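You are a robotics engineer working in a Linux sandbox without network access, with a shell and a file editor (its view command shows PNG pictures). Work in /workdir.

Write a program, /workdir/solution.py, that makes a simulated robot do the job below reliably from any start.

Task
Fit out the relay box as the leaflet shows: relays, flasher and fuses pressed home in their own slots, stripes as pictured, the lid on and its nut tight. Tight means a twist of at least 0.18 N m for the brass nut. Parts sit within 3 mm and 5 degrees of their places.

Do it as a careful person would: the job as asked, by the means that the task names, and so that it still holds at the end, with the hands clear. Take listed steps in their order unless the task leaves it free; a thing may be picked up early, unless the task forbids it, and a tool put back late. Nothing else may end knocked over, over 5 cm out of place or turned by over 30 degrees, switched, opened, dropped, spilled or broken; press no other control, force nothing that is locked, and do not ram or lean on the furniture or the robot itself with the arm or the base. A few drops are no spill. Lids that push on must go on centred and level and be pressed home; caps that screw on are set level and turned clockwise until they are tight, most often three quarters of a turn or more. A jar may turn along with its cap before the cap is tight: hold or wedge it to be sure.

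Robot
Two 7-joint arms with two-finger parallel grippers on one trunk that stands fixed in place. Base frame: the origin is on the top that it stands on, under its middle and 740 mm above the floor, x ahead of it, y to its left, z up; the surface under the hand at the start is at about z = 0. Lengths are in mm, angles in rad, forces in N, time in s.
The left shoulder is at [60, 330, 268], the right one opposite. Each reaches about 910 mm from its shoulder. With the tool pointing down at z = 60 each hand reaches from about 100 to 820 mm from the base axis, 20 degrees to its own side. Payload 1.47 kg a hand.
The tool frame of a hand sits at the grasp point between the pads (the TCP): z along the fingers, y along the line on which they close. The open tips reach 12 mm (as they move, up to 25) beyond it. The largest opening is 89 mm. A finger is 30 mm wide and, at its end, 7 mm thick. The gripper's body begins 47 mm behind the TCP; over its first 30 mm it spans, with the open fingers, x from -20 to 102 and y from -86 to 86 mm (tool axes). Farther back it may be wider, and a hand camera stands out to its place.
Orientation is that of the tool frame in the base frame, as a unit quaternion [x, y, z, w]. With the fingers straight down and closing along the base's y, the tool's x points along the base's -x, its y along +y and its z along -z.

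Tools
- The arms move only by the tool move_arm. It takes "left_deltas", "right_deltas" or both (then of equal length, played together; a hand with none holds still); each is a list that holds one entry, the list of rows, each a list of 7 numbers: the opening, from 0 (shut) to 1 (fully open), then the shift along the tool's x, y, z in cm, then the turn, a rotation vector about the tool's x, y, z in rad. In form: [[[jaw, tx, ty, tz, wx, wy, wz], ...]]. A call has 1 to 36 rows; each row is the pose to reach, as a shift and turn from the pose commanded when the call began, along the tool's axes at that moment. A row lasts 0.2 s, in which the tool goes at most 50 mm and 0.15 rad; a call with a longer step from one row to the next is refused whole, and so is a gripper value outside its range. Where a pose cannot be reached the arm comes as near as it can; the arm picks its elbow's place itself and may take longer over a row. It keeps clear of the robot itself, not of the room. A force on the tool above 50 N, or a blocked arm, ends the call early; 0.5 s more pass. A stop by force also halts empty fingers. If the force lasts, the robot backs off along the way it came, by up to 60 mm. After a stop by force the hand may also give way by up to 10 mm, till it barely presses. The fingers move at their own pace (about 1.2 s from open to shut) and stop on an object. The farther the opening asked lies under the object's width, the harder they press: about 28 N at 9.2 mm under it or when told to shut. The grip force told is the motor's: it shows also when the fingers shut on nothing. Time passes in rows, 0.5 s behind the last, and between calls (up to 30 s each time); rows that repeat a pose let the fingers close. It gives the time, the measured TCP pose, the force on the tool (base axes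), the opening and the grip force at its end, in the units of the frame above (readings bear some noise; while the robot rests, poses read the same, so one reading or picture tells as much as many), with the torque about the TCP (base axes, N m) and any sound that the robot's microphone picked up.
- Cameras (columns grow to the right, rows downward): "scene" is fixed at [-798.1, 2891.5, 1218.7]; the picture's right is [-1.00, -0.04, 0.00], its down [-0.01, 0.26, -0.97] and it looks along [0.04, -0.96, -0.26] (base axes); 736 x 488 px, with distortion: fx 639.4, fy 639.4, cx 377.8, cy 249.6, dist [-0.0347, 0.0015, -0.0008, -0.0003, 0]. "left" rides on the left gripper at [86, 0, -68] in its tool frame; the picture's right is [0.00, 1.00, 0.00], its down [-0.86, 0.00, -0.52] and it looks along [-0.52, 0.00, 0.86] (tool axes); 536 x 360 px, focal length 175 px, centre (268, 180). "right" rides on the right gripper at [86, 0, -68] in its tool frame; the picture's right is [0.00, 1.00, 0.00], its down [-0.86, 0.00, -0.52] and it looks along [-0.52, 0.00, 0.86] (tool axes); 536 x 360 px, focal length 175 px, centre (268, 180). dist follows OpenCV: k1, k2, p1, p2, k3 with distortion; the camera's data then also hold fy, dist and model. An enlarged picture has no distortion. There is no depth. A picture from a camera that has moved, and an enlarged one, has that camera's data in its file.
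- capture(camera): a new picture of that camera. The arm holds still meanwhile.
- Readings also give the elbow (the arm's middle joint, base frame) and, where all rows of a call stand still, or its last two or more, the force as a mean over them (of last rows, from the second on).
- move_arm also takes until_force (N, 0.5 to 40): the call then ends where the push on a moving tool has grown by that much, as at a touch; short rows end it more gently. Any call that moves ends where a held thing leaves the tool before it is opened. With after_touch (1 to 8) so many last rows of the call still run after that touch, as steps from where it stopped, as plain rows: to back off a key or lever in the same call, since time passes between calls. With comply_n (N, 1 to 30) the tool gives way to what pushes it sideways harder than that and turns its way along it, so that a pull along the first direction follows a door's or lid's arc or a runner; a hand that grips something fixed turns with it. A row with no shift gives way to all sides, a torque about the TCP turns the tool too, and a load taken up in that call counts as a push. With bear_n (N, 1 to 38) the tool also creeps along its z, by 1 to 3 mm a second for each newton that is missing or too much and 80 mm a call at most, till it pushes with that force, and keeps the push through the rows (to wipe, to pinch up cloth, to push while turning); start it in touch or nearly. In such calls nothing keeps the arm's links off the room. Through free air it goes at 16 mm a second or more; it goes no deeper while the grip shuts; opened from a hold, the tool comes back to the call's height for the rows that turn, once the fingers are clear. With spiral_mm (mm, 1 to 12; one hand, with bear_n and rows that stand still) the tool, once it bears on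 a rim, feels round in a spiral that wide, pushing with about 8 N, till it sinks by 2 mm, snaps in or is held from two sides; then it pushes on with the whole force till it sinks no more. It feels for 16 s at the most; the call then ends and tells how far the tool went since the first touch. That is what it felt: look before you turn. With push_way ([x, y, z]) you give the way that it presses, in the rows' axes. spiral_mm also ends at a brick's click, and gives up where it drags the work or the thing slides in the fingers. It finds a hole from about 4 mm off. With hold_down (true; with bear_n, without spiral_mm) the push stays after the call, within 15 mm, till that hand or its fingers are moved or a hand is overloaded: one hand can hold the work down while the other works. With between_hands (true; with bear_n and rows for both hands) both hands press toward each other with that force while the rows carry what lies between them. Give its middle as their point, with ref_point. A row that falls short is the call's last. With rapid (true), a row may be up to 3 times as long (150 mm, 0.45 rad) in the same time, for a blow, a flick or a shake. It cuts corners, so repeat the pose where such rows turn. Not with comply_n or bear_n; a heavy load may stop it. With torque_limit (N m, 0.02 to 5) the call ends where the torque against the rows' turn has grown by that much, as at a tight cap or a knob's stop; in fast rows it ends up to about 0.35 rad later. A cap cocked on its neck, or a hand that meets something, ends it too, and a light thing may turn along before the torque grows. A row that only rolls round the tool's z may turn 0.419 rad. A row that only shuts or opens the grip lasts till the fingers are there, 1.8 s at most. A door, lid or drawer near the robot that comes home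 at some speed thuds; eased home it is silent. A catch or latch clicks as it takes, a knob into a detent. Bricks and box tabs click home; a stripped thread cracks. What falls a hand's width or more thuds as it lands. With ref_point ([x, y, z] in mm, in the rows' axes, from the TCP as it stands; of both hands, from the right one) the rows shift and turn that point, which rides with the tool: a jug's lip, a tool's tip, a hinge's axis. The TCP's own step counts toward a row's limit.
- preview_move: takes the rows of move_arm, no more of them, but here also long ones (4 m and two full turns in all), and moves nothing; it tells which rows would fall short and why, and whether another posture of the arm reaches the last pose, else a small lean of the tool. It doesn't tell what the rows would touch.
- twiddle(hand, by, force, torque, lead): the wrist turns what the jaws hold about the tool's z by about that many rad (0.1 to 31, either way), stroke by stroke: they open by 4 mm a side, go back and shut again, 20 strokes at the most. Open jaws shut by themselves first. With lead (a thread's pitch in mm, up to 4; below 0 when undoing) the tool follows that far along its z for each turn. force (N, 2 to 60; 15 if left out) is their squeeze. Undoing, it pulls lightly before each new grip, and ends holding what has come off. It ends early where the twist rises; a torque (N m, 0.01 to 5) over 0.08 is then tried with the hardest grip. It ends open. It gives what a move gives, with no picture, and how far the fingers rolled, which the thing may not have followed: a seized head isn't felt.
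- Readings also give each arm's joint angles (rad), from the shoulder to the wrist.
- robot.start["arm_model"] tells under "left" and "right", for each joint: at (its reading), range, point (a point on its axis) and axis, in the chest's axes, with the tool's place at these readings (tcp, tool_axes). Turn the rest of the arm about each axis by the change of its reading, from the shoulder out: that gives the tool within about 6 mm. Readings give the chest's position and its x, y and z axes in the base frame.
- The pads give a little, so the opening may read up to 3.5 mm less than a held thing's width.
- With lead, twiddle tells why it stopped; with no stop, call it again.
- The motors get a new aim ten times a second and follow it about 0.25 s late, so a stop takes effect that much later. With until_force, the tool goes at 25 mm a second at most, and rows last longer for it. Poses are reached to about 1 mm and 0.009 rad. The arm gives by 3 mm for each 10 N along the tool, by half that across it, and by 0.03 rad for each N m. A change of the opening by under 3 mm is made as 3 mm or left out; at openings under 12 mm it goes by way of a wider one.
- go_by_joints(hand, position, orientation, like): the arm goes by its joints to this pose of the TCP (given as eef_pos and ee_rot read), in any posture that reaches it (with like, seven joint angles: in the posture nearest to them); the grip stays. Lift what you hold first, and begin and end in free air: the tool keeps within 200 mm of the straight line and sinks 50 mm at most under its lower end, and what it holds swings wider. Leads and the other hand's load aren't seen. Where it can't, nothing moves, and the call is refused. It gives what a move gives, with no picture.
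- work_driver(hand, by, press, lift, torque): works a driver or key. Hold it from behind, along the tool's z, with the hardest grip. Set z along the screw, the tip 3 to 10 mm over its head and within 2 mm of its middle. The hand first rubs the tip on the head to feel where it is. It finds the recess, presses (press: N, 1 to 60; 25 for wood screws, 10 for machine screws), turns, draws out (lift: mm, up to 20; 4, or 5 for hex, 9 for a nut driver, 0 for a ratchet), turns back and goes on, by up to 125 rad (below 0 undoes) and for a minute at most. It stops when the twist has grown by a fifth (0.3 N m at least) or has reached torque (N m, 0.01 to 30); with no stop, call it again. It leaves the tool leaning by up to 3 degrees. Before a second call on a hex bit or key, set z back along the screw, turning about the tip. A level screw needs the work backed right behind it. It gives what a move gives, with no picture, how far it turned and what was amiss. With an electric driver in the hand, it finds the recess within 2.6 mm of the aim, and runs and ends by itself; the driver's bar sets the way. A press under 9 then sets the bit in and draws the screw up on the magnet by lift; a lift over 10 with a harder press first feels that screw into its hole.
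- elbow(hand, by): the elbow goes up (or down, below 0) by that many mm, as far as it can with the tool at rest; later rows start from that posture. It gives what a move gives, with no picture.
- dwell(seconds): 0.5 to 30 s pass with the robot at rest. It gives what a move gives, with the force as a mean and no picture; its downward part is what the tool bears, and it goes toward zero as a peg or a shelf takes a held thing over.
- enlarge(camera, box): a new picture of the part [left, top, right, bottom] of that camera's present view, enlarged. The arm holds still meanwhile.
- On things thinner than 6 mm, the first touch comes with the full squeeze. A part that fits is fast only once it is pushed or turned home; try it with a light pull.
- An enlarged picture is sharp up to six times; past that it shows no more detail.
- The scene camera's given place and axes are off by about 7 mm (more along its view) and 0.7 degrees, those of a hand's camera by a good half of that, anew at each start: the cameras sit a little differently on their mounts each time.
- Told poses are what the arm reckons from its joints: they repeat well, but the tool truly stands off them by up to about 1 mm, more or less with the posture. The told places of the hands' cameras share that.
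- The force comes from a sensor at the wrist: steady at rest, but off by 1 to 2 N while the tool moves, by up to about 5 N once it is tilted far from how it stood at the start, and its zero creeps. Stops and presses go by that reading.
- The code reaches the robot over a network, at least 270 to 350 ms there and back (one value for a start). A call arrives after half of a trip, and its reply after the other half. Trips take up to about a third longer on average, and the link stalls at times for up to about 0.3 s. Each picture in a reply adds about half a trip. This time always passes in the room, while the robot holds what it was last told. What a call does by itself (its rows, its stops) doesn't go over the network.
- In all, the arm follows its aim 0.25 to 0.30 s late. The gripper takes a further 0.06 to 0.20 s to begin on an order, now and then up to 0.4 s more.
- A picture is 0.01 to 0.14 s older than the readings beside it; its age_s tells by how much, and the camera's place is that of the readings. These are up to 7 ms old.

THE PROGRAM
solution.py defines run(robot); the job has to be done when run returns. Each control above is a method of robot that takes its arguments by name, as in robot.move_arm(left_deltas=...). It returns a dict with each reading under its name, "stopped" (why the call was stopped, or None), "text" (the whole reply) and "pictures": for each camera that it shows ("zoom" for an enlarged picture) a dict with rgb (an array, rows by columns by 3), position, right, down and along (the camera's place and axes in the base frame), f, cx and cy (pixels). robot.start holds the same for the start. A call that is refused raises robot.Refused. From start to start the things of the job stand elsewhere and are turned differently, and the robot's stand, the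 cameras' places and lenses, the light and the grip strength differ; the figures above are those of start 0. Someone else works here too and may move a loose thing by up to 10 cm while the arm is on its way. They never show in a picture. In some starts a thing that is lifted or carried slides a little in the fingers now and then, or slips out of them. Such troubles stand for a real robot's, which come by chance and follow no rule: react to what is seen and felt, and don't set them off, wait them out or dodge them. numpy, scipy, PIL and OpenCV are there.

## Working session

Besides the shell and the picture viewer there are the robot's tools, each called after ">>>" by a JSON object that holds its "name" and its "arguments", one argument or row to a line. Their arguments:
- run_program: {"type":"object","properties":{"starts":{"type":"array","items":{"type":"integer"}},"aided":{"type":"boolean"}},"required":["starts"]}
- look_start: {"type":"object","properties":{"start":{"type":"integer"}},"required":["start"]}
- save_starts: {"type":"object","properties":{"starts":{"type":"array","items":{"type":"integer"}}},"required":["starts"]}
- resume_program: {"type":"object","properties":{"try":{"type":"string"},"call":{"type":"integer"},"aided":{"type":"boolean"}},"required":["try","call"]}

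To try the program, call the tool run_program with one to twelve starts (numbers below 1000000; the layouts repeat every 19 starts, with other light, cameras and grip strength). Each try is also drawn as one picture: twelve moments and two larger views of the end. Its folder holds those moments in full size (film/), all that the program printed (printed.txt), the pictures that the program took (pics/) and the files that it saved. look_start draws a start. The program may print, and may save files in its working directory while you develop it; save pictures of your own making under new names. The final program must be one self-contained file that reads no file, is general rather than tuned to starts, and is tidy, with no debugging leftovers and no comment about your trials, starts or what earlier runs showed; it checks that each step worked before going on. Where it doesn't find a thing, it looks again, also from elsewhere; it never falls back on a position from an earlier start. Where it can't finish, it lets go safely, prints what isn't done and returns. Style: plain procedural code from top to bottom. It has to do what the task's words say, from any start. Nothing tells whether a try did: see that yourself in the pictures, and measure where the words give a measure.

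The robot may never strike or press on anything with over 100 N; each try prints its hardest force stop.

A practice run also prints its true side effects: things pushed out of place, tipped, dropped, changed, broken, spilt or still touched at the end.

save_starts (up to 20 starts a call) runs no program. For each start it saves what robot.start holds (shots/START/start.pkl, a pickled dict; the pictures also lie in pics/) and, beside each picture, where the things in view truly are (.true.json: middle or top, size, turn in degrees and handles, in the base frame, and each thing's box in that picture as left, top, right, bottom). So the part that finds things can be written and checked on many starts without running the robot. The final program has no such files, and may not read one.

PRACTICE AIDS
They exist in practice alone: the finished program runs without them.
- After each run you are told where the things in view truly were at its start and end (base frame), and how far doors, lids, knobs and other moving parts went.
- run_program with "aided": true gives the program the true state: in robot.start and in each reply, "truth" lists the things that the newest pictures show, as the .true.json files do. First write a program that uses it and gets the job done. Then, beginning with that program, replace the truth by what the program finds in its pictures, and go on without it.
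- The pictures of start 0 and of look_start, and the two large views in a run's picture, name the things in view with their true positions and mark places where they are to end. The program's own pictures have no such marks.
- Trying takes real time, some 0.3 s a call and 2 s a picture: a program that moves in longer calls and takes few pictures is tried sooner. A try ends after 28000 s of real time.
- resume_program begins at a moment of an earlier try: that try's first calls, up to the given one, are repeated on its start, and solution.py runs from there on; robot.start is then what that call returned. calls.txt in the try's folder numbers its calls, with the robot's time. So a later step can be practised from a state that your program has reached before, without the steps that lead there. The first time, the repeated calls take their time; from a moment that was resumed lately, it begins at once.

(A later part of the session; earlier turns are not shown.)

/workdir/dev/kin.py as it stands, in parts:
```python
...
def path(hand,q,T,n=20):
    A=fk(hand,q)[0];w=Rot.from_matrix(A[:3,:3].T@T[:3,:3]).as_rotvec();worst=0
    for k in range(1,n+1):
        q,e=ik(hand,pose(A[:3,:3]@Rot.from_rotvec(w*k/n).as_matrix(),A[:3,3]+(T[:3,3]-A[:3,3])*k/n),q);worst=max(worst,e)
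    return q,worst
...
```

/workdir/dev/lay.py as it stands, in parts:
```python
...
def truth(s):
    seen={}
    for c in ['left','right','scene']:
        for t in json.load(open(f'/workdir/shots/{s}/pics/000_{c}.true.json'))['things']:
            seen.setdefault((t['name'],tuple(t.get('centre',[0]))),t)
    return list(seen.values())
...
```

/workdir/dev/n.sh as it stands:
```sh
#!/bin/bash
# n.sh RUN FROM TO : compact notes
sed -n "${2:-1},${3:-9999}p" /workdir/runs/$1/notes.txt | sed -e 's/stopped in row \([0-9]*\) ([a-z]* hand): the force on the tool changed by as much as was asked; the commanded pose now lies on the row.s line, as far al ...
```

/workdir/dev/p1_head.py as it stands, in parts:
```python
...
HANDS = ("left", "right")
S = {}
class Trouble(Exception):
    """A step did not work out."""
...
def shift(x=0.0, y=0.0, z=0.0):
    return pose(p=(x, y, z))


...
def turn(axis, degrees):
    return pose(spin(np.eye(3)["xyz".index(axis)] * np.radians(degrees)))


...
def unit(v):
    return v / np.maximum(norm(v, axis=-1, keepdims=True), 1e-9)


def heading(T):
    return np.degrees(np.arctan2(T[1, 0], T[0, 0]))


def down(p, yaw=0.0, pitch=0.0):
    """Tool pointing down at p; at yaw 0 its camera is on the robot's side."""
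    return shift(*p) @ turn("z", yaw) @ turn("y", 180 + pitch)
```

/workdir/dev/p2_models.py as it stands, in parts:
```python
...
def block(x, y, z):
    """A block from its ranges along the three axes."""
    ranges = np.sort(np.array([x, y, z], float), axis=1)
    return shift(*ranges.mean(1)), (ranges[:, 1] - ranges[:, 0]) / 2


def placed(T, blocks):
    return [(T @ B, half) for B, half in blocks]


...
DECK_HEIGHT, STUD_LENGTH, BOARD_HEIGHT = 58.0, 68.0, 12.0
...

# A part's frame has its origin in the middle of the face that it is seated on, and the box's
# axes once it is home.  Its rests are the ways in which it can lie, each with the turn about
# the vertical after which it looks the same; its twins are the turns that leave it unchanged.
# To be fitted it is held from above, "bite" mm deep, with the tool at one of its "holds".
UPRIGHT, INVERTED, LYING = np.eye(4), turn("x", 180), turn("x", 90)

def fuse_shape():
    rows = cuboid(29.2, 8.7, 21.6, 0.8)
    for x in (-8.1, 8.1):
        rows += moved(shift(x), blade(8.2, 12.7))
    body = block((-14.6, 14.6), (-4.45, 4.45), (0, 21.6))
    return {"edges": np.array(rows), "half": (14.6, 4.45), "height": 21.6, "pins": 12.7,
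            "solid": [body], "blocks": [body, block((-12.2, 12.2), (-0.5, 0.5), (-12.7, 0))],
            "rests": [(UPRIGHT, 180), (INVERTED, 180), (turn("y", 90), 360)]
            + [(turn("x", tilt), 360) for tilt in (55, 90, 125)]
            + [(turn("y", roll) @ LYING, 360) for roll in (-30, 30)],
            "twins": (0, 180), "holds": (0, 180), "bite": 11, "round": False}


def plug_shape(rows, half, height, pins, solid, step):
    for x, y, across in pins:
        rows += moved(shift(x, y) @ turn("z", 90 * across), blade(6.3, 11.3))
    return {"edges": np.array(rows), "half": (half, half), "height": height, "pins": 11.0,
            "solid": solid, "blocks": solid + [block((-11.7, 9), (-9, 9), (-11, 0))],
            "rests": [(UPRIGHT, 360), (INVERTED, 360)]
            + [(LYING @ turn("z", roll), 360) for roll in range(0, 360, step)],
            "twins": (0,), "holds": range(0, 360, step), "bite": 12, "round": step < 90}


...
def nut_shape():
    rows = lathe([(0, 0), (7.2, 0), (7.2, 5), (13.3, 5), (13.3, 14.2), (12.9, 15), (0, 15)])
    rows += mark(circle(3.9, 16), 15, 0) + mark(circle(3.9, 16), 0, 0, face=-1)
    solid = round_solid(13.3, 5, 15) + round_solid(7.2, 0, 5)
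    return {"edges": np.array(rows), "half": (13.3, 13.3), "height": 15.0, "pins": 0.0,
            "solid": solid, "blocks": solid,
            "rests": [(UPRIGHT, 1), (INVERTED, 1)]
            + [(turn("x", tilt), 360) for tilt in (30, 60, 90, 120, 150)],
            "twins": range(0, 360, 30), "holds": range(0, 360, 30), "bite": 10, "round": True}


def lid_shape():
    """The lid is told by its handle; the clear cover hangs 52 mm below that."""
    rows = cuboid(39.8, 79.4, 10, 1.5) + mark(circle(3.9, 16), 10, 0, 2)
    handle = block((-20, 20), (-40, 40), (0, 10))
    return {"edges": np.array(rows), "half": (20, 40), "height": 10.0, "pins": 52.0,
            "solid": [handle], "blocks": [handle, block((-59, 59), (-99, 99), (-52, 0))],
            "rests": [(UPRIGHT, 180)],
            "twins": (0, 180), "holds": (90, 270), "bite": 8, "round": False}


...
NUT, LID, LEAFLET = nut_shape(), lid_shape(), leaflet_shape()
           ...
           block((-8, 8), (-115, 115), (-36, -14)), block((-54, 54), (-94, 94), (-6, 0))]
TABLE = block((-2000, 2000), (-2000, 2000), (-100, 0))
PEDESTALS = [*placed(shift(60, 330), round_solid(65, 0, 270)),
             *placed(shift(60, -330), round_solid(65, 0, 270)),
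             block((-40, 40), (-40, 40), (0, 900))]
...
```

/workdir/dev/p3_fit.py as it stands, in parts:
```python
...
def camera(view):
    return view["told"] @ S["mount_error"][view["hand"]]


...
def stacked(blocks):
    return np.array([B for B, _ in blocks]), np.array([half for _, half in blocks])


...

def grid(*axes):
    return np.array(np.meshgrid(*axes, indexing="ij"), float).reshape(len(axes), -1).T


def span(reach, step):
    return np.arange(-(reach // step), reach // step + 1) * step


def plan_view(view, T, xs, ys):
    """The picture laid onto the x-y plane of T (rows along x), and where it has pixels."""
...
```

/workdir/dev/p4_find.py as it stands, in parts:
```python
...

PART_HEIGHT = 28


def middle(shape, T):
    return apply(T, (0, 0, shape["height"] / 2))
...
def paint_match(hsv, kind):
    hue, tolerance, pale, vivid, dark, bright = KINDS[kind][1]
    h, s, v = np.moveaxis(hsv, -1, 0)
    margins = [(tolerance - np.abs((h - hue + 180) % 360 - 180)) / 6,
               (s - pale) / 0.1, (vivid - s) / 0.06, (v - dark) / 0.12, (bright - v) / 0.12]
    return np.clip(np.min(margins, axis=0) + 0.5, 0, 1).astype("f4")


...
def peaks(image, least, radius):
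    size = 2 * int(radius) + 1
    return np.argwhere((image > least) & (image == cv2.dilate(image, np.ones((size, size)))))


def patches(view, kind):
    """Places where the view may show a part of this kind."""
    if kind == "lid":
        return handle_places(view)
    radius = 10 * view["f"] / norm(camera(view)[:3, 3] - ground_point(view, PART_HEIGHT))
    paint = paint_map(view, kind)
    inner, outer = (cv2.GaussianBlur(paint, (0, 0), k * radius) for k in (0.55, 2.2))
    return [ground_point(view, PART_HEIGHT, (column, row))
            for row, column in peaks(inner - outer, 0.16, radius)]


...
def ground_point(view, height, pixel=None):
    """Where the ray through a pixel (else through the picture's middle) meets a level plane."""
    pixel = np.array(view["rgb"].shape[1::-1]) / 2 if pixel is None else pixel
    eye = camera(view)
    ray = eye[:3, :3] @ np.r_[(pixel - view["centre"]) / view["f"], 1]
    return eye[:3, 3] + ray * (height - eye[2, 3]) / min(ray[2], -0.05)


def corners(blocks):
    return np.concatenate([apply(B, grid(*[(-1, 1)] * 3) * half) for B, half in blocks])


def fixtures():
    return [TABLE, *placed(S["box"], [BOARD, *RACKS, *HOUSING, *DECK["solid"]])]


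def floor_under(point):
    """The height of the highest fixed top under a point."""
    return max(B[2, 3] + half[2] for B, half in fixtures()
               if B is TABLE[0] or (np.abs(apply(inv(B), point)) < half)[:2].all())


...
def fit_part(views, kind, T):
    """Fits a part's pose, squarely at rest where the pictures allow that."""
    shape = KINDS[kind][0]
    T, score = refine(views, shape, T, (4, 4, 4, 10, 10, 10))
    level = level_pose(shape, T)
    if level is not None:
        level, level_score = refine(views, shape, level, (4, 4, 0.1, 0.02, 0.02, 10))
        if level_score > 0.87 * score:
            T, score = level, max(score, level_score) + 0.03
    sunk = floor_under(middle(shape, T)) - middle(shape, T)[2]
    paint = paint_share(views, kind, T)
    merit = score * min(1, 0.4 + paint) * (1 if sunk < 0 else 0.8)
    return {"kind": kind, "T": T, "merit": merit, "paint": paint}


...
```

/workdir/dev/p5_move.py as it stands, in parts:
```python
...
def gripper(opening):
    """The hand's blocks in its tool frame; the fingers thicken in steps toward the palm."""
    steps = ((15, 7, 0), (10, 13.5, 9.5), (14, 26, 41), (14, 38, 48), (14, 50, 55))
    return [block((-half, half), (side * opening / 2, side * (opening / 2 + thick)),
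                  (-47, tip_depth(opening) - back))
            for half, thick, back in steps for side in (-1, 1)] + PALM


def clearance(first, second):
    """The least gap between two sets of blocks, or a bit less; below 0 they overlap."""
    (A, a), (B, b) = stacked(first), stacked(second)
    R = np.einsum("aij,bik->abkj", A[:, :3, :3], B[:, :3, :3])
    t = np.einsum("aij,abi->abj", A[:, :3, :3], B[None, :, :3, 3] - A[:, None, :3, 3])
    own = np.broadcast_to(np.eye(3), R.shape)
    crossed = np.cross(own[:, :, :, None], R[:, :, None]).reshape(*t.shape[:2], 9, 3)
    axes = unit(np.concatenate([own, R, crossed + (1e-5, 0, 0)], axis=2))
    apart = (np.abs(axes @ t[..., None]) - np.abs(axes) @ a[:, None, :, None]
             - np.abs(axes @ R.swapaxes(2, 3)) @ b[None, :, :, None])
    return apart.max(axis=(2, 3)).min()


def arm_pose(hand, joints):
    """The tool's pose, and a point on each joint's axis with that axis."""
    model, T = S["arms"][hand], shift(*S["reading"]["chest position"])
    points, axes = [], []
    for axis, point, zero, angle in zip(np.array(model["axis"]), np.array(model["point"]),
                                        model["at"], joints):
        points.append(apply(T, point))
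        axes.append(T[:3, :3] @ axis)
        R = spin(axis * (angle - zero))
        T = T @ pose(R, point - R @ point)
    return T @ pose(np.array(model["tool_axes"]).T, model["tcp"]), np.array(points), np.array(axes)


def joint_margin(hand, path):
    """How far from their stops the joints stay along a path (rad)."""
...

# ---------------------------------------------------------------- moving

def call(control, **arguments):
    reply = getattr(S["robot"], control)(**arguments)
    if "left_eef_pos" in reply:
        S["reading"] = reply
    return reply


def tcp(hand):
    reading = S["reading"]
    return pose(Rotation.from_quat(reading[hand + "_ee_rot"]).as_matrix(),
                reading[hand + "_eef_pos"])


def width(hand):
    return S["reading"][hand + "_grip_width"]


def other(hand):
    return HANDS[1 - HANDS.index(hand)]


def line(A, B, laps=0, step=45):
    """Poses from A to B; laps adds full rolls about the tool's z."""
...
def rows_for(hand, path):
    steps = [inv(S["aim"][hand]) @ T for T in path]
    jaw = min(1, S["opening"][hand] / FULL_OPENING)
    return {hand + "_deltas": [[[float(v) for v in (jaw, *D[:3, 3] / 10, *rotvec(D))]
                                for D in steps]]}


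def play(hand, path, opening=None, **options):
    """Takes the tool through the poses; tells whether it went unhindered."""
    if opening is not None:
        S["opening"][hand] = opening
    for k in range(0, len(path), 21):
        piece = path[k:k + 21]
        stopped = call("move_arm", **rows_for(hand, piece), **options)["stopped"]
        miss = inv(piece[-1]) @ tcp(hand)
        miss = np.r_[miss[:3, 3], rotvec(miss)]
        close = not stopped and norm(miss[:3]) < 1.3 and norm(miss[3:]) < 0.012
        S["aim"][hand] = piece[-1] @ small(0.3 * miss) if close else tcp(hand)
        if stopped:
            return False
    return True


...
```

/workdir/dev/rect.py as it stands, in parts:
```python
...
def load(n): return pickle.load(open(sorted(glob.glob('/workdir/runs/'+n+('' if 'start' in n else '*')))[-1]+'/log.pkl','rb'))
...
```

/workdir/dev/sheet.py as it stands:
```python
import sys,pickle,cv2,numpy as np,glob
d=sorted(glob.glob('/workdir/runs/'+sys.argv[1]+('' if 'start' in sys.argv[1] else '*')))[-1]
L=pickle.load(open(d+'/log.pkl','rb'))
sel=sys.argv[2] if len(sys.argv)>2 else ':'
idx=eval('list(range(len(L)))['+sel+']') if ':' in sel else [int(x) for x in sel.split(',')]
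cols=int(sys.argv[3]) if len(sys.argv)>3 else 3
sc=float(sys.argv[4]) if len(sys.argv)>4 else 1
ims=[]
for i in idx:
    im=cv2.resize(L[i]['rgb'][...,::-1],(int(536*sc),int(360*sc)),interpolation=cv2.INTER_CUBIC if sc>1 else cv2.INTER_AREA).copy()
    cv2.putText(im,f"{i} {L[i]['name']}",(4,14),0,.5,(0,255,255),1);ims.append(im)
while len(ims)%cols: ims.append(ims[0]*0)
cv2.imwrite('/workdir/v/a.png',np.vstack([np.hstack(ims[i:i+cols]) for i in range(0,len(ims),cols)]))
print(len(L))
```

View /workdir/v/a.png

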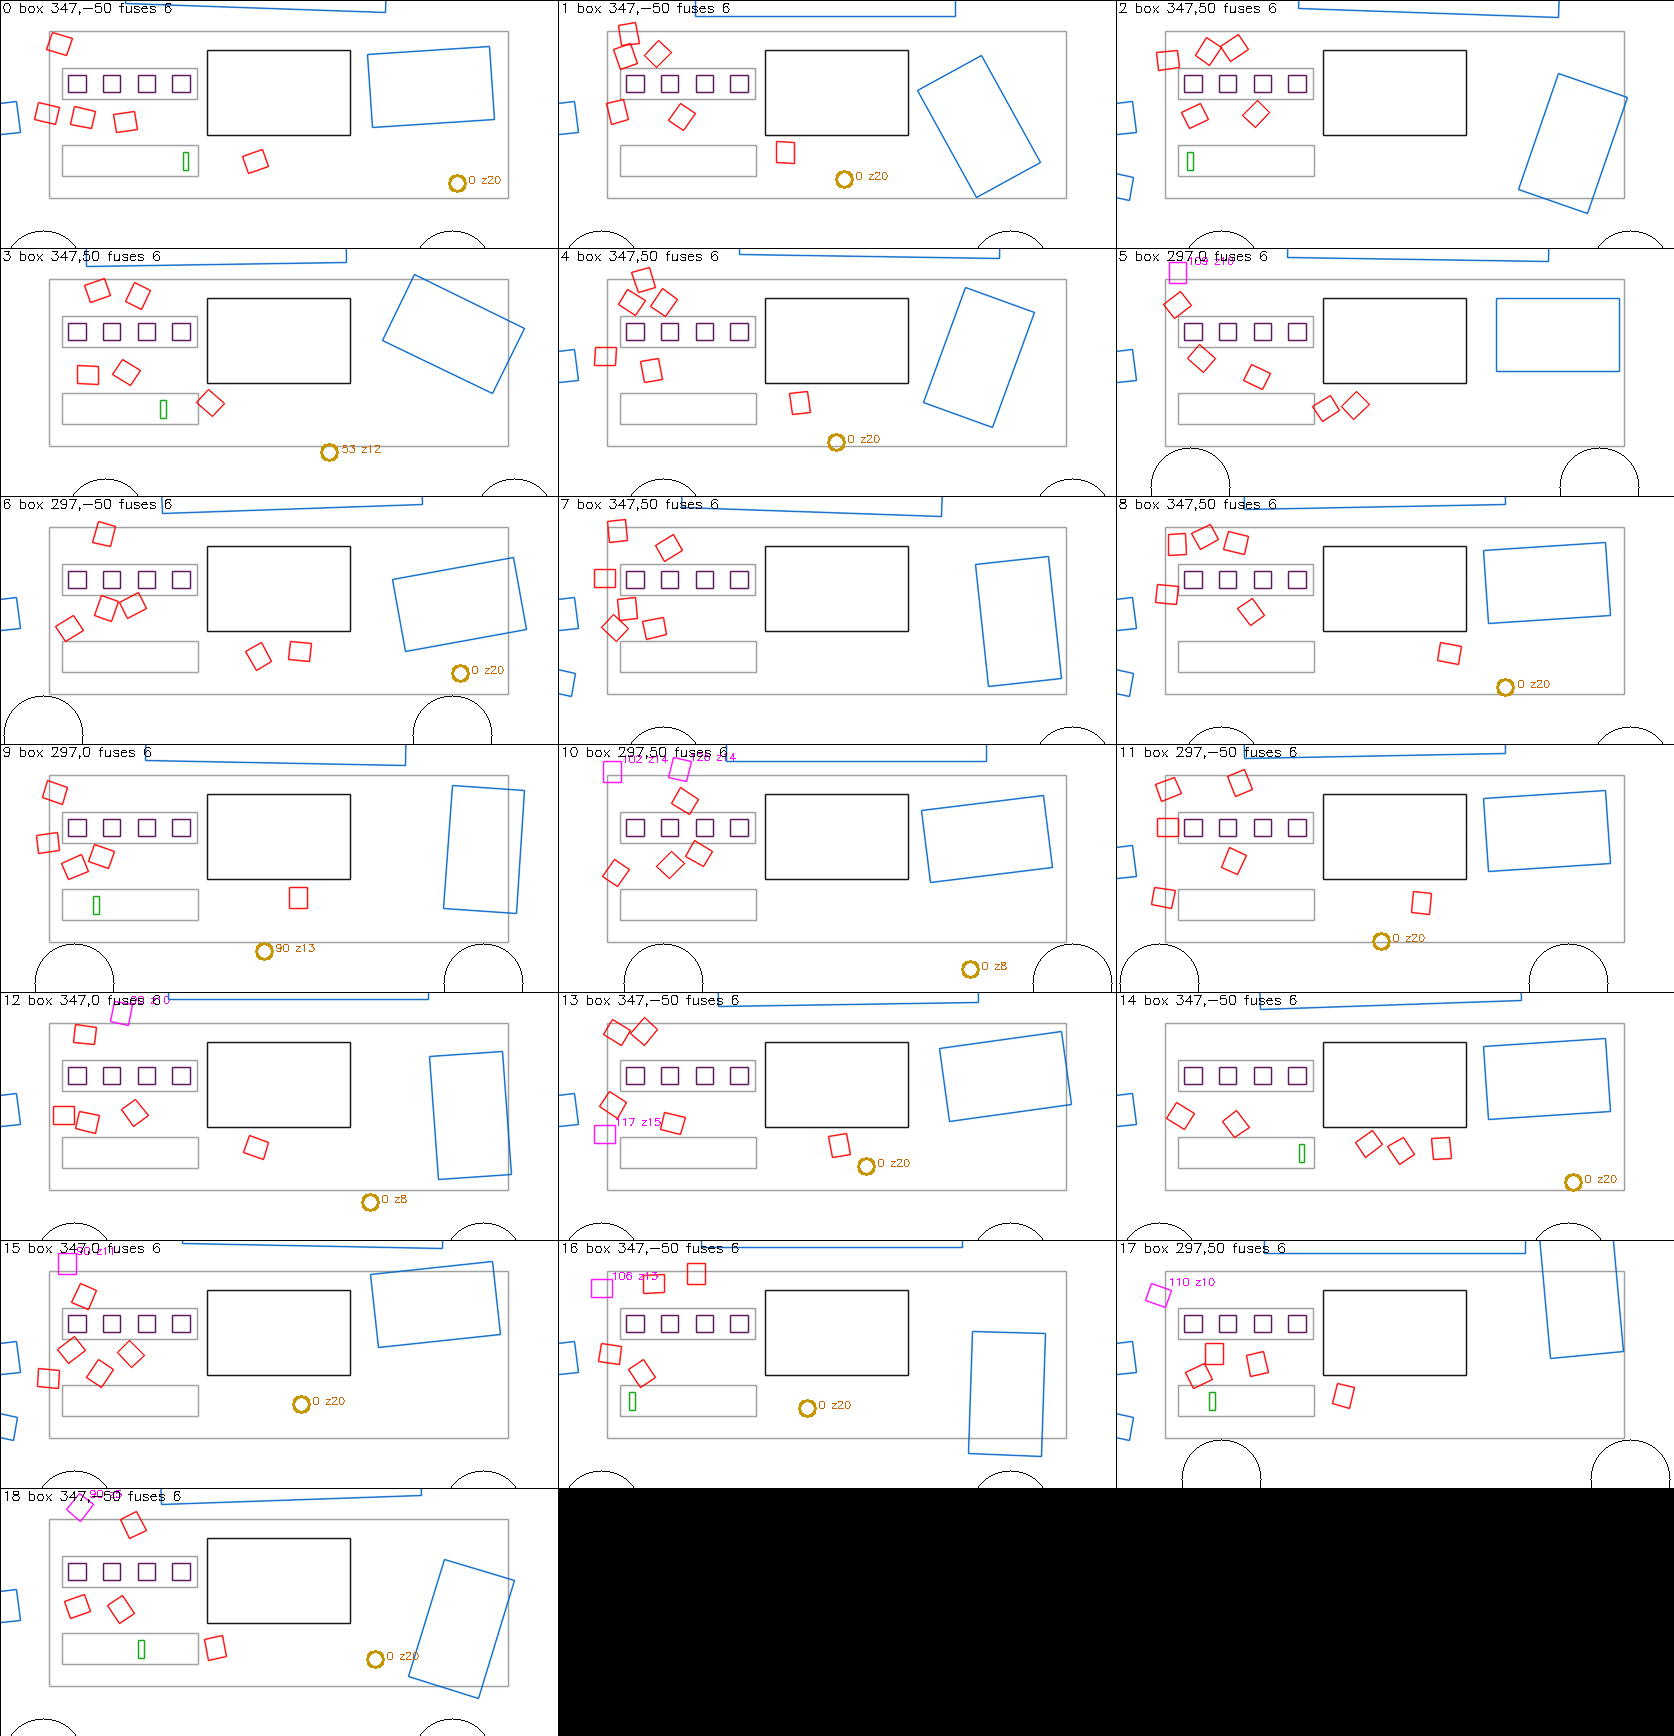

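```bash
cd /workdir; python3 -c "
import sys;sys.path.insert(0,'dev')
from lay import truth
import collections
D=collections.defaultdict(list)
for s in range(19):
  T=truth(s); b=[t for t in T if t['name']=='relay box'][0]['centre']
  for t in T:
    if 'size' in t and not any(k in t['name'] for k in ('relay','fuse','lid','nut','flasher','wiring')): D[t['name']].append((s,int(t['centre'][0]-b[0]),int(t['centre'][1]-b[1]),t['size'],t['yaw'],t['foot_top_z'][1]))
for k,v in D.items(): print(k,len(v),v[:3], 'min|y|',min(abs(x[2]) for x in v))
"; grep -h preview runs/007_start0/notes.txt | cut -c1-420; dev/n.sh 007_start13 1 999 330 | grep -n -A3 -E "twiddle" | head -24
```

```text
ignition coil box 16 [(0, -45, 475, [110.0, 50.0, 55.0], -84.0, 55.0), (1, -45, 475, [110.0, 50.0, 55.0], -84.0, 55.0), (2, -45, 475, [110.0, 50.0, 55.0], -84.0, 55.0)] min|y| 475
brake cylinder 5 [(2, -145, 470, [92.0, 38.0, 46.0], -102.0, 46.0), (7, -145, 470, [92.0, 38.0, 46.0], -102.0, 46.0), (8, -145, 470, [92.0, 38.0, 46.0], -102.0, 46.0)] min|y| 470
disc sander plug 3 [(3, 453, 142, [36.0, 40.0, 43.0], 180.0, 220.0), (5, 453, 142, [36.0, 40.0, 43.0], 180.0, 220.0), (9, 453, 142, [36.0, 40.0, 43.0], 180.0, 220.0)] min|y| 142
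cordless polisher 2 [(9, 553, -101, [76.0, 149.0, 178.0], -180.0, 383.0), (10, 553, -101, [76.0, 149.0, 178.0], -180.0, 383.0)] min|y| 101
[20 #13] preview left {'stopped': None, 'every row is in reach': '', 'truth': [{'name': 'clear lid', 'centre': [357.0, -295.0, 43.0], 'size': [198.0, 118.0, 62.0], 'yaw': -86.0, 'tilt': 0, 'foot_top_z': [12.0, 74.0]}, {'name': 'blade fuse', 'centre': [307.0, 266.0, 17.0], 'size': [9.0, 29.0, 34.0], 'yaw': 77.0, 'tilt': 90, 'foot_top_z': [12.0, 21.0]}, {'name': 'blade fuse', 'centre': [314.0, 324.0, 17.0], 'size': [9.
[20 #14] preview left {'stopped': None, 'truth': [{'name': 'clear lid', 'centre': [357.0, -295.0, 43.0], 'size': [198.0, 118.0, 62.0], 'yaw': -86.0, 'tilt': 0, 'foot_top_z': [12.0, 74.0]}, {'name': 'blade fuse', 'centre': [307.0, 266.0, 17.0], 'size': [9.0, 29.0, 34.0], 'yaw': 77.0, 'tilt': 90, 'foot_top_z': [12.0, 21.0]}, {'name': 'blade fuse', 'centre': [314.0, 324.0, 17.0], 'size': [9.0, 29.0, 34.0], 'yaw': 77.0, 
[20 #15] preview left {'stopped': None, 'every row is in reach': '', 'truth': [{'name': 'clear lid', 'centre': [357.0, -295.0, 43.0], 'size': [198.0, 118.0, 62.0], 'yaw': -86.0, 'tilt': 0, 'foot_top_z': [12.0, 74.0]}, {'name': 'blade fuse', 'centre': [307.0, 266.0, 17.0], 'size': [9.0, 29.0, 34.0], 'yaw': 77.0, 'tilt': 90, 'foot_top_z': [12.0, 21.0]}, {'name': 'blade fuse', 'centre': [314.0, 324.0, 17.0], 'size': [9.
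[20 #16] preview left {'stopped': None, 'truth': [{'name': 'clear lid', 'centre': [357.0, -295.0, 43.0], 'size': [198.0, 118.0, 62.0], 'yaw': -86.0, 'tilt': 0, 'foot_top_z': [12.0, 74.0]}, {'name': 'blade fuse', 'centre': [307.0, 266.0, 17.0], 'size': [9.0, 29.0, 34.0], 'yaw': 77.0, 'tilt': 90, 'foot_top_z': [12.0, 21.0]}, {'name': 'blade fuse', 'centre': [314.0, 324.0, 17.0], 'size': [9.0, 29.0, 34.0], 'yaw': 77.0, 
[20 #17] preview left {'stopped': None, 'truth': [{'name': 'clear lid', 'centre': [357.0, -295.0, 43.0], 'size': [198.0, 118.0, 62.0], 'yaw': -86.0, 'tilt': 0, 'foot_top_z': [12.0, 74.0]}, {'name': 'blade fuse', 'centre': [307.0, 266.0, 17.0], 'size': [9.0, 29.0, 34.0], 'yaw': 77.0, 'tilt': 90, 'foot_top_z': [12.0, 21.0]}, {'name': 'blade fuse', 'centre': [314.0, 324.0, 17.0], 'size': [9.0, 29.0, 34.0], 'yaw': 77.0, 
79:[150 #63] twiddle r [347. -50.9 149.6] z[0. 0.01 -1. ] cam79 F [-0.1, -0.1, -0.2] w 40.8 {'hand': 'right', 'by': 20, 'force': 20, 'torque': 0.25, 'lead': 1.0} fingers rolled: 19.024 strokes: 7
80-[150 #63] nut at [-0.5 -1.4 60. ] [-0.2 -0.7 169.1]
81-[150 #64] pic 24 right run
82:[214 #65] twiddle r [346.8 -50.9 147.2] z[0.01 0. -1. ] cam69 F [-0.1, -0.1, -0.3] w 40.4 {'hand': 'right', 'by': 20, 'force': 20, 'torque': 0.25, 'lead': 1.0} fingers rolled: 15.882 strokes: 6
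83-[214 #65] nut at [-0.5 -1.6 57.6] [-0.8 -0.3 159. ]
84-[214 #66] pic 25 right run
85:[240 #67] twiddle r [346.8 -50.5 146.3] z[0.01 0.01 -1. ] cam123 F [0.1, -0.2, -0.2] w 40.4 {'hand': 'right', 'by': 20, 'force': 20, 'torque': 0.25, 'lead': 1.0} fingers rolled: 2.304 strokes: 3 stopped: the twist at the wrist rose to the torque asked for
86-[240 #67] nut at [-0.7 -1. 56.7] [0.5 0.3 -147.1]
87-[240 #68] pic 26 right run
88-[241 #69] mv2 r [345.7 -50.6 206.4] z[0.01 0.01 -1. ] cam123 F [0.1, -0.4, -0.3] w 40.4 
```

```bash
cd /workdir; grep -h -E "located|level|taker|giver|inhand" runs/007_start14/notes.txt | cut -c1-200; python3 -c "
import sys;sys.path.insert(0,'dev')
from lay import truth
for t in truth(14):
  if 'fuse' in t['name']: print(t['centre'],t['yaw'],t['tilt'])
import pickle
s=pickle.load(open('shots/0/start.pkl','rb'));print(s['arm_model']['left']['range'])
"; dev/n.sh 008_start3 1 999 170 | grep -E "mv1 " | sed -n 2,16p
```

```text
[41 #24] located orange fuse [297.2 300.9  16.2] [90.8 -2.  -1.4] [296.83 290.12  16.01] hint [297. 296.  17.] 0.8453380339785316 0.89630836
[41 #24] level [297.2 300.8  16.4] [90.  -1.5 -1.5] 0.8228659800279375
[52 #31] pic 12 left inhand
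[52 #31] inhand [0.5 0.  0.5] [-0.  -0.1  0. ] mid shift [0.41 0.06 0.56] 0.8517633734254014
[56 #34] pic 13 left inhand
[56 #34] inhand [0.8 0.6 0.2] [-0.  -1.3 -0. ] mid shift [0.29 0.55 0.59] 0.8560482875492097
[71 #39] taker sees [-0.4  0.5  0.5] [-0.3  0.2  0.1] 0.8425561776653216
[79 #46] giver sees [ 0.3  0.  -0.4] [ 0.2  0.7 -0.1] 0.8262631199466506
[79 #47] pic 18 right inhand
[79 #47] inhand [-2.4 -0.8  1.1] [-0.3  3.7  0. ] mid shift [-0.83 -0.64  1.03] 0.8892587768727017
[100 #55] pic 19 right inhand
[100 #55] inhand [-1.9 -1.3  1.4] [-0.3  2.3  0. ] mid shift [-0.92 -1.12  1.36] 0.8494703218435669
[133 #83] located red fuse [286.9 211.6  15.3] [ 87.  -25.3 -25.1] [281.11 202.43  15.41] hint [284. 207.  17.] 0.8725364962166966 0.8136406
[133 #83] level [286.8 211.2  16.4] [ 87.4 -25.4 -25.4] 0.8509255296615583
[144 #90] pic 27 left inhand
[144 #90] inhand [0.  0.1 0.3] [-0.   1.7  0. ] mid shift [ 0.65  0.07 -0.25] 0.06483383218074507
[149 #93] pic 28 left inhand
[149 #93] inhand [-0.2  0.2  0.6] [-0.  2.  0.] mid shift [ 0.5   0.2  -0.14] 0.09758820216141695
[163 #98] taker sees [ 0.1  0.9 -0.3] [-0.2 -0.1 -0.3] 0.33244695766536986
[171 #105] giver sees [-1.9 -0.6  0.4] [0.1 0.4 0. ] 0.21475082969943252
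[171 #106] pic 33 right inhand
[171 #106] inhand [-0.3  0.2 -0. ] [0.  0.1 0. ] mid shift [-0.21  0.18 -0.05] 0.3140604907355068
[192 #114] pic 34 right inhand
[192 #114] inhand [ 3.1 -0.7  0.4] [ 0.1 -1.4 -0.1] mid shift [ 2.49 -0.7   0.35] 0.19572230245970873
[221 #135] located green fuse [251.9 -12.5  15.8] [   5.1 -122.4 -123.1] [250.67  -1.76  15.87] hint [252.  -8.  17.] 0.7716340633439451 0.8803792
[221 #135] level [251.9 -12.6  16.4] [   6.8 -124.1 -124.1] 0.7370328645800435
[237 #143] pic 42 left inhand
[237 #143] inhand [ 0.8 -0.3 -0.6] [-0.  -2.2  0. ] mid shift [-0.02 -0.3   0.05] 0.28534808633355097
[246 #147] pic 43 left inhand
[246 #147] inhand [ 0.7 -1.5 -0.3] [ 0.   4.7 -0.2] mid shift [ 2.34 -1.54 -1.89] 0.18320153980604534
[260 #152] taker sees [ 0.5 -0.3  0.2] [ 0.1  0.5 -0.2] 0.491944877861604
[270 #159] giver sees [-0.5  0.1  0.1] [ 0.   0.1 -0.1] 0.22422729082903953
[270 #160] pic 48 right inhand
[270 #160] inhand [-0.  -0.1  0.1] [-0.  -0.1 -0. ] mid shift [-0.07 -0.05  0.05] 0.5549552689236392
[290 #168] pic 49 right inhand
[290 #168] inhand [ 0.  -0.6  0. ] [ 0.  -0.  -0.1] mid shift [ 0.  -0.6  0. ] 0.4640478073233839
[252.0, -8.0, 17.0] -54.0 90
[297.0, 296.0, 17.0] 58.0 90
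[237.0, 100.0, 35.0] -90.0 0
[241.0, -60.0, 17.0] -148.0 90
[245.0, -125.0, 17.0] 4.0 90
[284.0, 207.0, 17.0] 37.0 90
[[-3.05433, 3.05433], [-2.02458, 2.05949], [-3.05433, 3.05433], [-0.05236, 3.15905], [-3.05433, 3.05433], [-1.65806, 3.10669], [-3.05433, 3.05433]]
[44 #25] mv1 l [324.1 -22.1 105.3] cam-0 F [-0.1, -0.1, 0.2] w 9.2 
[45 #26] mv1 l [324.1 -22.1 104.4] cam-0 F [0.1, -0.1, 0.2] w 9.2 
[46 #27] mv1 l [324.1 -21.8 102.4] cam0 F [0.5, 0.4, 0.4] w 8.8 
[47 #28] mv1 l [324.3 -22.1 101.7] cam-0 F [0.0, 1.9, 2.9] w 8.8 
[48 #29] mv1 l [324.5 -22.1 101.2] cam-0 F [-0.6, 2.4, 4.7] w 8.8 
[50 #30] mv1 l [324.6 -22.3 100.5] cam-0 F [-0.9, 3.1, 6.8] w 8.8 
[51 #31] mv1 l [324.9 -22.2 99.9] cam0 F [-0.5, 3.8, 8.5] w 8.8 
[52 #32] mv1 l [324.7 -22.2 97.9] cam0 F [0.0, 3.3, 7.3] w 8.8 
[53 #33] mv1 l [324.7 -22.3 97.5] cam0 F [-0.5, 4.1, 9.3] w 8.8 
[54 #34] mv1 l [324.9 -22.4 97.1] cam0 F [-1.2, 4.8, 12.1] w 8.8 
[55 #35] mv1 l [325. -22.6 96.7] cam0 F [-1.8, 5.9, 14.2] w 8.8 
[56 #36] mv1 l [325.3 -22.9 96.3] cam0 F [-2.9, 7.1, 17.8] w 8.8 
[58 #37] mv1 l [325.3 -23.1 95.9] cam0 F [-3.7, 8.1, 20.1] w 8.8 
[59 #38] mv1 l [325.2 -23.1 95.5] cam0 F [-4.5, 8.9, 22.3] w 9.2 
[60 #39] mv1 l [325.2 -23. 95.4] cam-0 F [-5.4, 8.5, 24.3] w 9.2 
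```

```bash
cd /workdir; python3 dev/sheet.py 007_start14 12,13,27,28,33,34,42,43,49 3 1
```

```text
55
```

View /workdir/v/a.png

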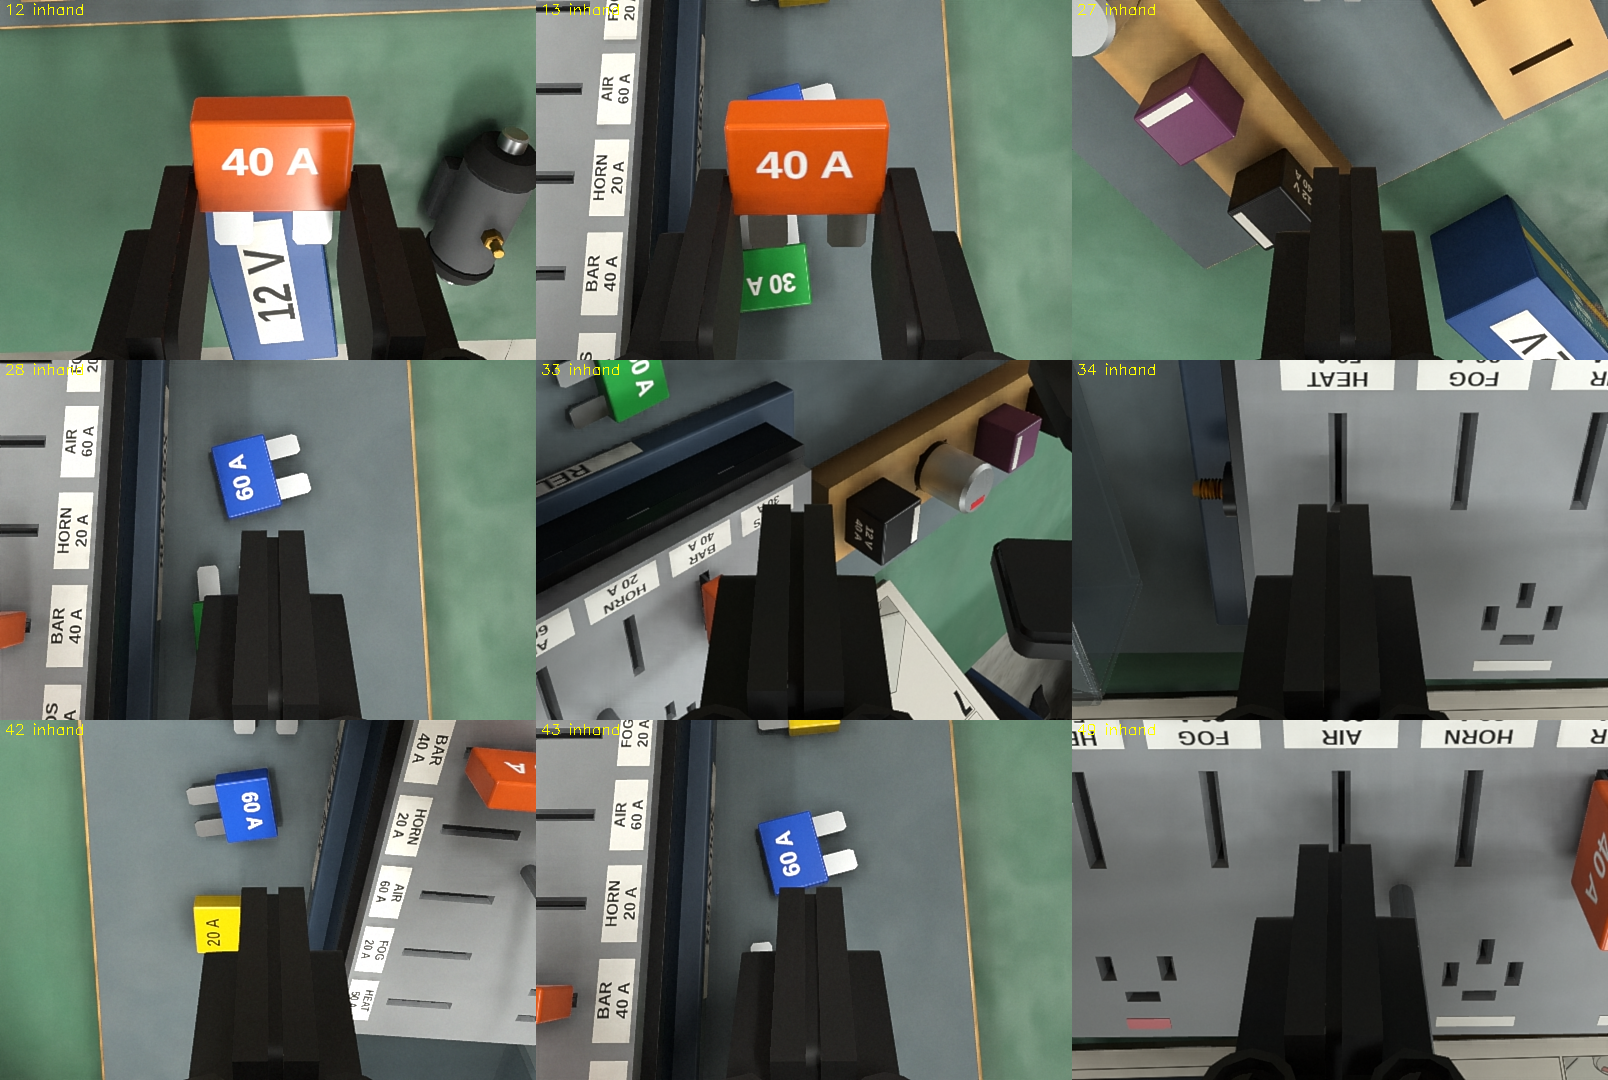

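```bash
cd /workdir/dev; python3 - <<'E'
import re
p1=open('p1_head.py').read(); p2=open('p2_models.py').read(); p3=open('p3_fit.py').read(); p4=open('p4_find.py').read(); p5=open('p5_move.py').read()
gs='''def grid(*axes):
    return np.array(np.meshgrid(*axes, indexing="ij"), float).reshape(len(axes), -1).T


def span(reach, step):
    return np.arange(-(reach // step), reach // step + 1) * step


'''
assert gs in p3
p3=p3.replace(gs,'')
p1=p1.replace('def heading(T):','def wrapped(degrees):\n    return (degrees + 180) % 360 - 180\n\n\n'+gs+'def heading(T):')
p1=p1.replace('def down(p,','''def lean(T):
    """How far a tool leans from pointing straight down (degrees)."""
    return np.degrees(np.arccos(np.clip(-T[2, 2], -1, 1)))


def down(p,''')
p2=p2.replace('''# A part's frame has''','''def pinch(T, width, cover, along_x=0.0, along_z=0.0):
    """A way to grip: across the y of T, with the pads reaching cover mm all round a spot."""
    spots = grid(np.linspace(-along_x, along_x, 5), [0], np.linspace(-along_z, along_z, 9))
    return {"T": T, "width": width, "cover": cover, "spots": spots}


def round_pinches(z, width, cover, along_z):
    return [pinch(shift(z=z) @ turn("z", angle), width, cover, 0, along_z)
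            for angle in range(0, 180, 15)]


# A part's frame has''')
p2=p2.replace('''# To be fitted it is held from above, "bite" mm deep, with the tool at one of its "holds".''',
'''# To be fitted it is held from above, "bite" mm deep, with the tool at one of its "holds".
# Where it has to be set down for a better grip, it is left in one of its "layings".''')
p2=p2.replace('''            "twins": (0, 180), "holds": (0, 180), "bite": 11, "round": False}''','''            "twins": (0, 180), "holds": (0, 180), "bite": 11, "round": False,
            "pinches": [pinch(shift(z=10.8), 8.7, 4, 10, 6.5),
                        pinch(shift(z=10.8) @ turn("z", 90), 29.2, 3.3, 0.8, 7.3),
                        pinch(shift(z=4.45) @ LYING, 34.3, 2.8)],
            "layings": [LYING, turn("x", -90)]}''')
p2=p2.replace('''    return {"edges": np.array(rows), "half": (half, half), "height": height, "pins": 11.0,''','''    centre = shift(z=height / 2)
    pinches = (round_pinches(height / 2, 2 * half, 5, 11) if step < 90 else
               [pinch(centre @ turn("z", angle), 2 * half, 5, 8, 8) for angle in (0, 90)])
    lying = [LYING @ turn("z", roll) for roll in range(0, 360, step)]
    return {"edges": np.array(rows), "half": (half, half), "height": height, "pins": 11.0,''')
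p2=p2.replace('''            "rests": [(UPRIGHT, 360), (INVERTED, 360)]
            + [(LYING @ turn("z", roll), 360) for roll in range(0, 360, step)],
            "twins": (0,), "holds": range(0, 360, step), "bite": 12, "round": step < 90}''','''            "rests": [(rest, 360) for rest in (UPRIGHT, INVERTED, *lying)],
            "twins": (0,), "holds": range(0, 360, step), "bite": 12, "round": step < 90,
            "pinches": pinches, "layings": lying}''')
p2=p2.replace('''            "twins": range(0, 360, 30), "holds": range(0, 360, 30), "bite": 10, "round": True}''','''            "twins": range(0, 360, 30), "holds": range(0, 360, 30), "bite": 9, "round": True,
            "pinches": round_pinches(10, 26.6, 3, 2) + round_pinches(2.5, 14.4, 2, 0.5)
            + [pinch(shift(z=7.5) @ LYING, 15, 4, 3, 3)],
            "layings": [UPRIGHT]}''')
p2=p2.replace('''            "twins": (0, 180), "holds": (90, 270), "bite": 8, "round": False}''','''            "twins": (0, 180), "holds": (90, 270), "bite": 8.5, "round": False,
            "pinches": [], "layings": [UPRIGHT]}''')
p2=p2.replace('''TABLE = block(''','''CLUTTER = [block((-250, 250), (side * 412, side * 900), (-58, 2)) for side in (-1, 1)]
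TABLE = block(''')
p4=p4.replace('PART_HEIGHT = 28\n\n\n','')
p4=p4.replace('np.abs((h - hue + 180) % 360 - 180)','np.abs(wrapped(h - hue))')
p4=p4.replace('''    radius = 10 * view["f"] / norm(camera(view)[:3, 3] - ground_point(view, PART_HEIGHT))''','''    radius = 10 * view["f"] / norm(camera(view)[:3, 3] - ground_point(view, BOARD_HEIGHT))''')
p4=p4.replace('''    return [ground_point(view, PART_HEIGHT, (column, row))
            for row, column in peaks(inner - outer, 0.16, radius)]''','''    return [resting_point(view, at[::-1]) for at in peaks(inner - outer, 0.16, radius)]''')
p4=p4.replace('''def corners(blocks):''','''def resting_point(view, pixel):
    """Where the middle of a small part is that shows at a pixel, if it rests on something."""
    for height in sorted({B[2, 3] + half[2] for B, half in fixtures()[:-1]}, reverse=True):
        point = ground_point(view, height + 9, pixel)
        if floor_under(point) > height - 1:
            break
    return point


def corners(blocks):''')
p4=p4.replace('''for B, half in fixtures()
               if B is''','''for B, half in fixtures()[:-1]
               if B is''')
p4=p4.replace('''def fixtures():
''','''def fixtures():
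    """The blocks of all that is fixed, with the stud last."""
''')
p4=p4.replace('''    return {"kind": kind, "T": T, "merit": merit, "paint": paint}''','''    return {"kind": kind, "shape": shape, "T": T, "merit": merit, "views": views}''')
a=p5.index('def clearance('); b=p5.index('def arm_pose(')
p5=p5[:a]+'''def clearance(blocks, poses, around):
    """For each pose, the blocks' least gap to those around, or a bit less; below 0 they overlap."""
    if len(poses) > 100:
        return np.concatenate([clearance(blocks, poses[k:k + 100], around)
                               for k in range(0, len(poses), 100)])
    (A, a), (B, b) = stacked(blocks), stacked(around)
    A, a = (np.array(poses)[:, None] @ A).reshape(-1, 4, 4), np.tile(a, (len(poses), 1))
    centres = (A[None, :, :3, 3] - B[:, None, :3, 3]) @ B[:, :3, :3]
    gaps = norm((np.abs(centres) - b[:, None]).clip(0), axis=2).T - norm(a, axis=1)[:, None]
    i, j = np.nonzero(gaps < 16)
    R = B[j, :3, :3].swapaxes(1, 2) @ A[i, :3, :3]
    t = (B[j, None, :3, 3] - A[i, None, :3, 3]) @ A[i, :3, :3]
    own = np.broadcast_to(np.eye(3), R.shape)
    crossed = np.cross(own[:, :, None], R[:, None]).reshape(-1, 9, 3)
    axes = unit(np.concatenate([own, R, crossed + (1e-5, 0, 0)], axis=1))
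    apart = (np.abs(axes @ t.swapaxes(1, 2)) - np.abs(axes) @ a[i, :, None]
             - np.abs(axes @ R.swapaxes(1, 2)) @ b[j, :, None])
    gaps[i, j] = apart.max(axis=(1, 2), initial=-99)
    return gaps.reshape(len(poses), -1).min(1)


def hand_blocks(hand, opening=None):
    """The blocks of a hand and of what it holds, in its tool frame."""
    held = S["held"][hand]
    if held:
        return gripper(held["width"]) + placed(inv(held["grip"]), held["shape"]["blocks"])
    return gripper(S["opening"][hand] if opening is None else opening)


def robot_blocks(hand):
    """What the hand must keep clear of on the robot itself."""
    return PEDESTALS + placed(tcp(other(hand)), hand_blocks(other(hand)))


def obstacles(but=None):
    """The blocks of everything on the table."""
    blocks = fixtures() + placed(S["box"], CLUTTER) + placed(S["leaflet"], LEAFLET["blocks"])
    for part in S["loose"] + S["fitted"]:
        if part is not but:
            blocks += placed(part["T"], part["shape"]["blocks"])
    return blocks


'''+p5[b:]
p5=p5.replace('''# ---------------------------------------------------------------- moving
''','''def wrist_roll(hand, T):
    """Roughly how far the wrist is rolled from the middle of its range (degrees)."""
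    x, y = T[:2, 3] - S["arms"][hand]["point"][0][:2]
    return wrapped(heading(T) - np.degrees(np.arctan2(y, x)))


def effort(hand, *poses):
    """A cost for the rolling of the wrist from pose to pose, and for coming near its stops."""
    rolls = np.array([wrist_roll(hand, T) for T in (S["aim"][hand], *poses)])
    return np.abs(np.diff(rolls)).sum() / 600 + (np.abs(rolls[1:]) - 140).clip(0).sum() / 60


# ---------------------------------------------------------------- moving
''')
p5=p5.replace('''def other(hand):''','''def force(hand):
    return np.array(S["reading"][hand + "_force"])


def side_of(hand):
    return 1 - 2 * HANDS.index(hand)


def other(hand):''')
p5=p5.replace('''        if stopped:
            return False
    return True
''','''        check_hold(hand)
        if stopped:
            return False
    return True


def check_hold(hand):
    held = S["held"][hand]
    if held and width(hand) < held["width"] - 6:
        S["held"][hand] = None
        x, y, _ = (tcp(hand) @ inv(held["grip"]))[:3, 3]
        S["hints"].append((held["kind"], np.array([x, y, floor_under((x, y, 0)) + 9])))
        raise Trouble("the %s slipped out of the fingers" % held["kind"])
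''')
p5+='''

def in_reach(hand, path):
    rows = rows_for(hand, path[::-1 - len(path) // 30][::-1])
    return "every row is in reach" in call("preview_move", **rows)


def route(hand, T, opening=None, then=None):
    """A free way to T, and on from there to then, if there is one; else None.

    It rises straight up, crosses above all loose things and comes straight down.
    """
    A, blocks, robot = S["aim"][hand], hand_blocks(hand, opening), robot_blocks(hand)
    onward = [] if then is None else line(T, then)
    if clearance(blocks, [T], obstacles() + robot)[0] < 1:
        return None
    around = obstacles() + [block((-2000, 2000), (-2000, 2000), (0, 70))]
    room, refusals = min(10, clearance(blocks, [A], robot)[0] - 1), 0
    for height in (0, 140, 180, 220, 270, 330):
        up, over = (shift(z=max(0, height - P[2, 3])) @ P for P in (A, T))
        for laps in sorted((0, 1, -1), key=lambda laps: len(line(up, over, laps)))[:2]:
            crossing = [up] + line(up, over, laps, step=15)
            if clearance(blocks, crossing, around).min() < 15:
                continue
            path = line(up, over, laps)
            if up[2, 3] > A[2, 3]:
                path = line(A, up) + [up] + path
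            if over[2, 3] > T[2, 3]:
                path = path + [over] + line(over, T)
            if (clearance(blocks, path + crossing, robot).min() > room
                    and joint_margin(hand, path + onward) > 0.05):
                if in_reach(hand, path + onward):
                    return path
                refusals += 1
                if refusals == 2:
                    return None
    return None


def follow(hand, path, opening=None):
    if not play(hand, path, opening) or norm((tcp(hand) - path[-1])[:3, 3]) > 4:
        raise Trouble("the %s hand did not get where it was sent" % hand)


def travel(hand, goals, opening=None):
    """Goes to the first of the poses to which there is a way; tells whether there was one."""
    for T in goals:
        path = route(hand, T, opening)
        if path:
            follow(hand, path, opening)
            return True
    return False


def park(hand):
    """Takes the hand up and out to its own side."""
    side, (x, y, z) = side_of(hand), tcp(hand)[:3, 3]
    if side * (y - S["box"][1, 3]) > 330 and z > 250:
        return
    goals = [down((330, S["box"][1, 3] + side * 360, 280), yaw) for yaw in range(0, 360, 45)]
    if not travel(hand, sorted(goals, key=lambda T: effort(hand, T))):
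        raise Trouble("the %s hand has no way out" % hand)
'''
for n,t in (('p1_head',p1),('p2_models',p2),('p3_fit',p3),('p4_find',p4),('p5_move',p5)): open(n+'.py','w').write(t)
E
python3 -c "
import pickle
s=pickle.load(open('/workdir/shots/0/start.pkl','rb'));print(s['arm_model']['left']['point'],s['arm_model']['right']['point'][0])"
```

```text
[[60.0, 330.0, 0.0], [60.0, 330.0, 0.0], [-14.0, 472.4, 245.2], [23.6, 446.8, 271.4], [290.6, 231.2, 345.8], [290.6, 231.2, 345.8], [347.1, 180.3, 248.9]] [60.0, -330.0, 0.0]
```

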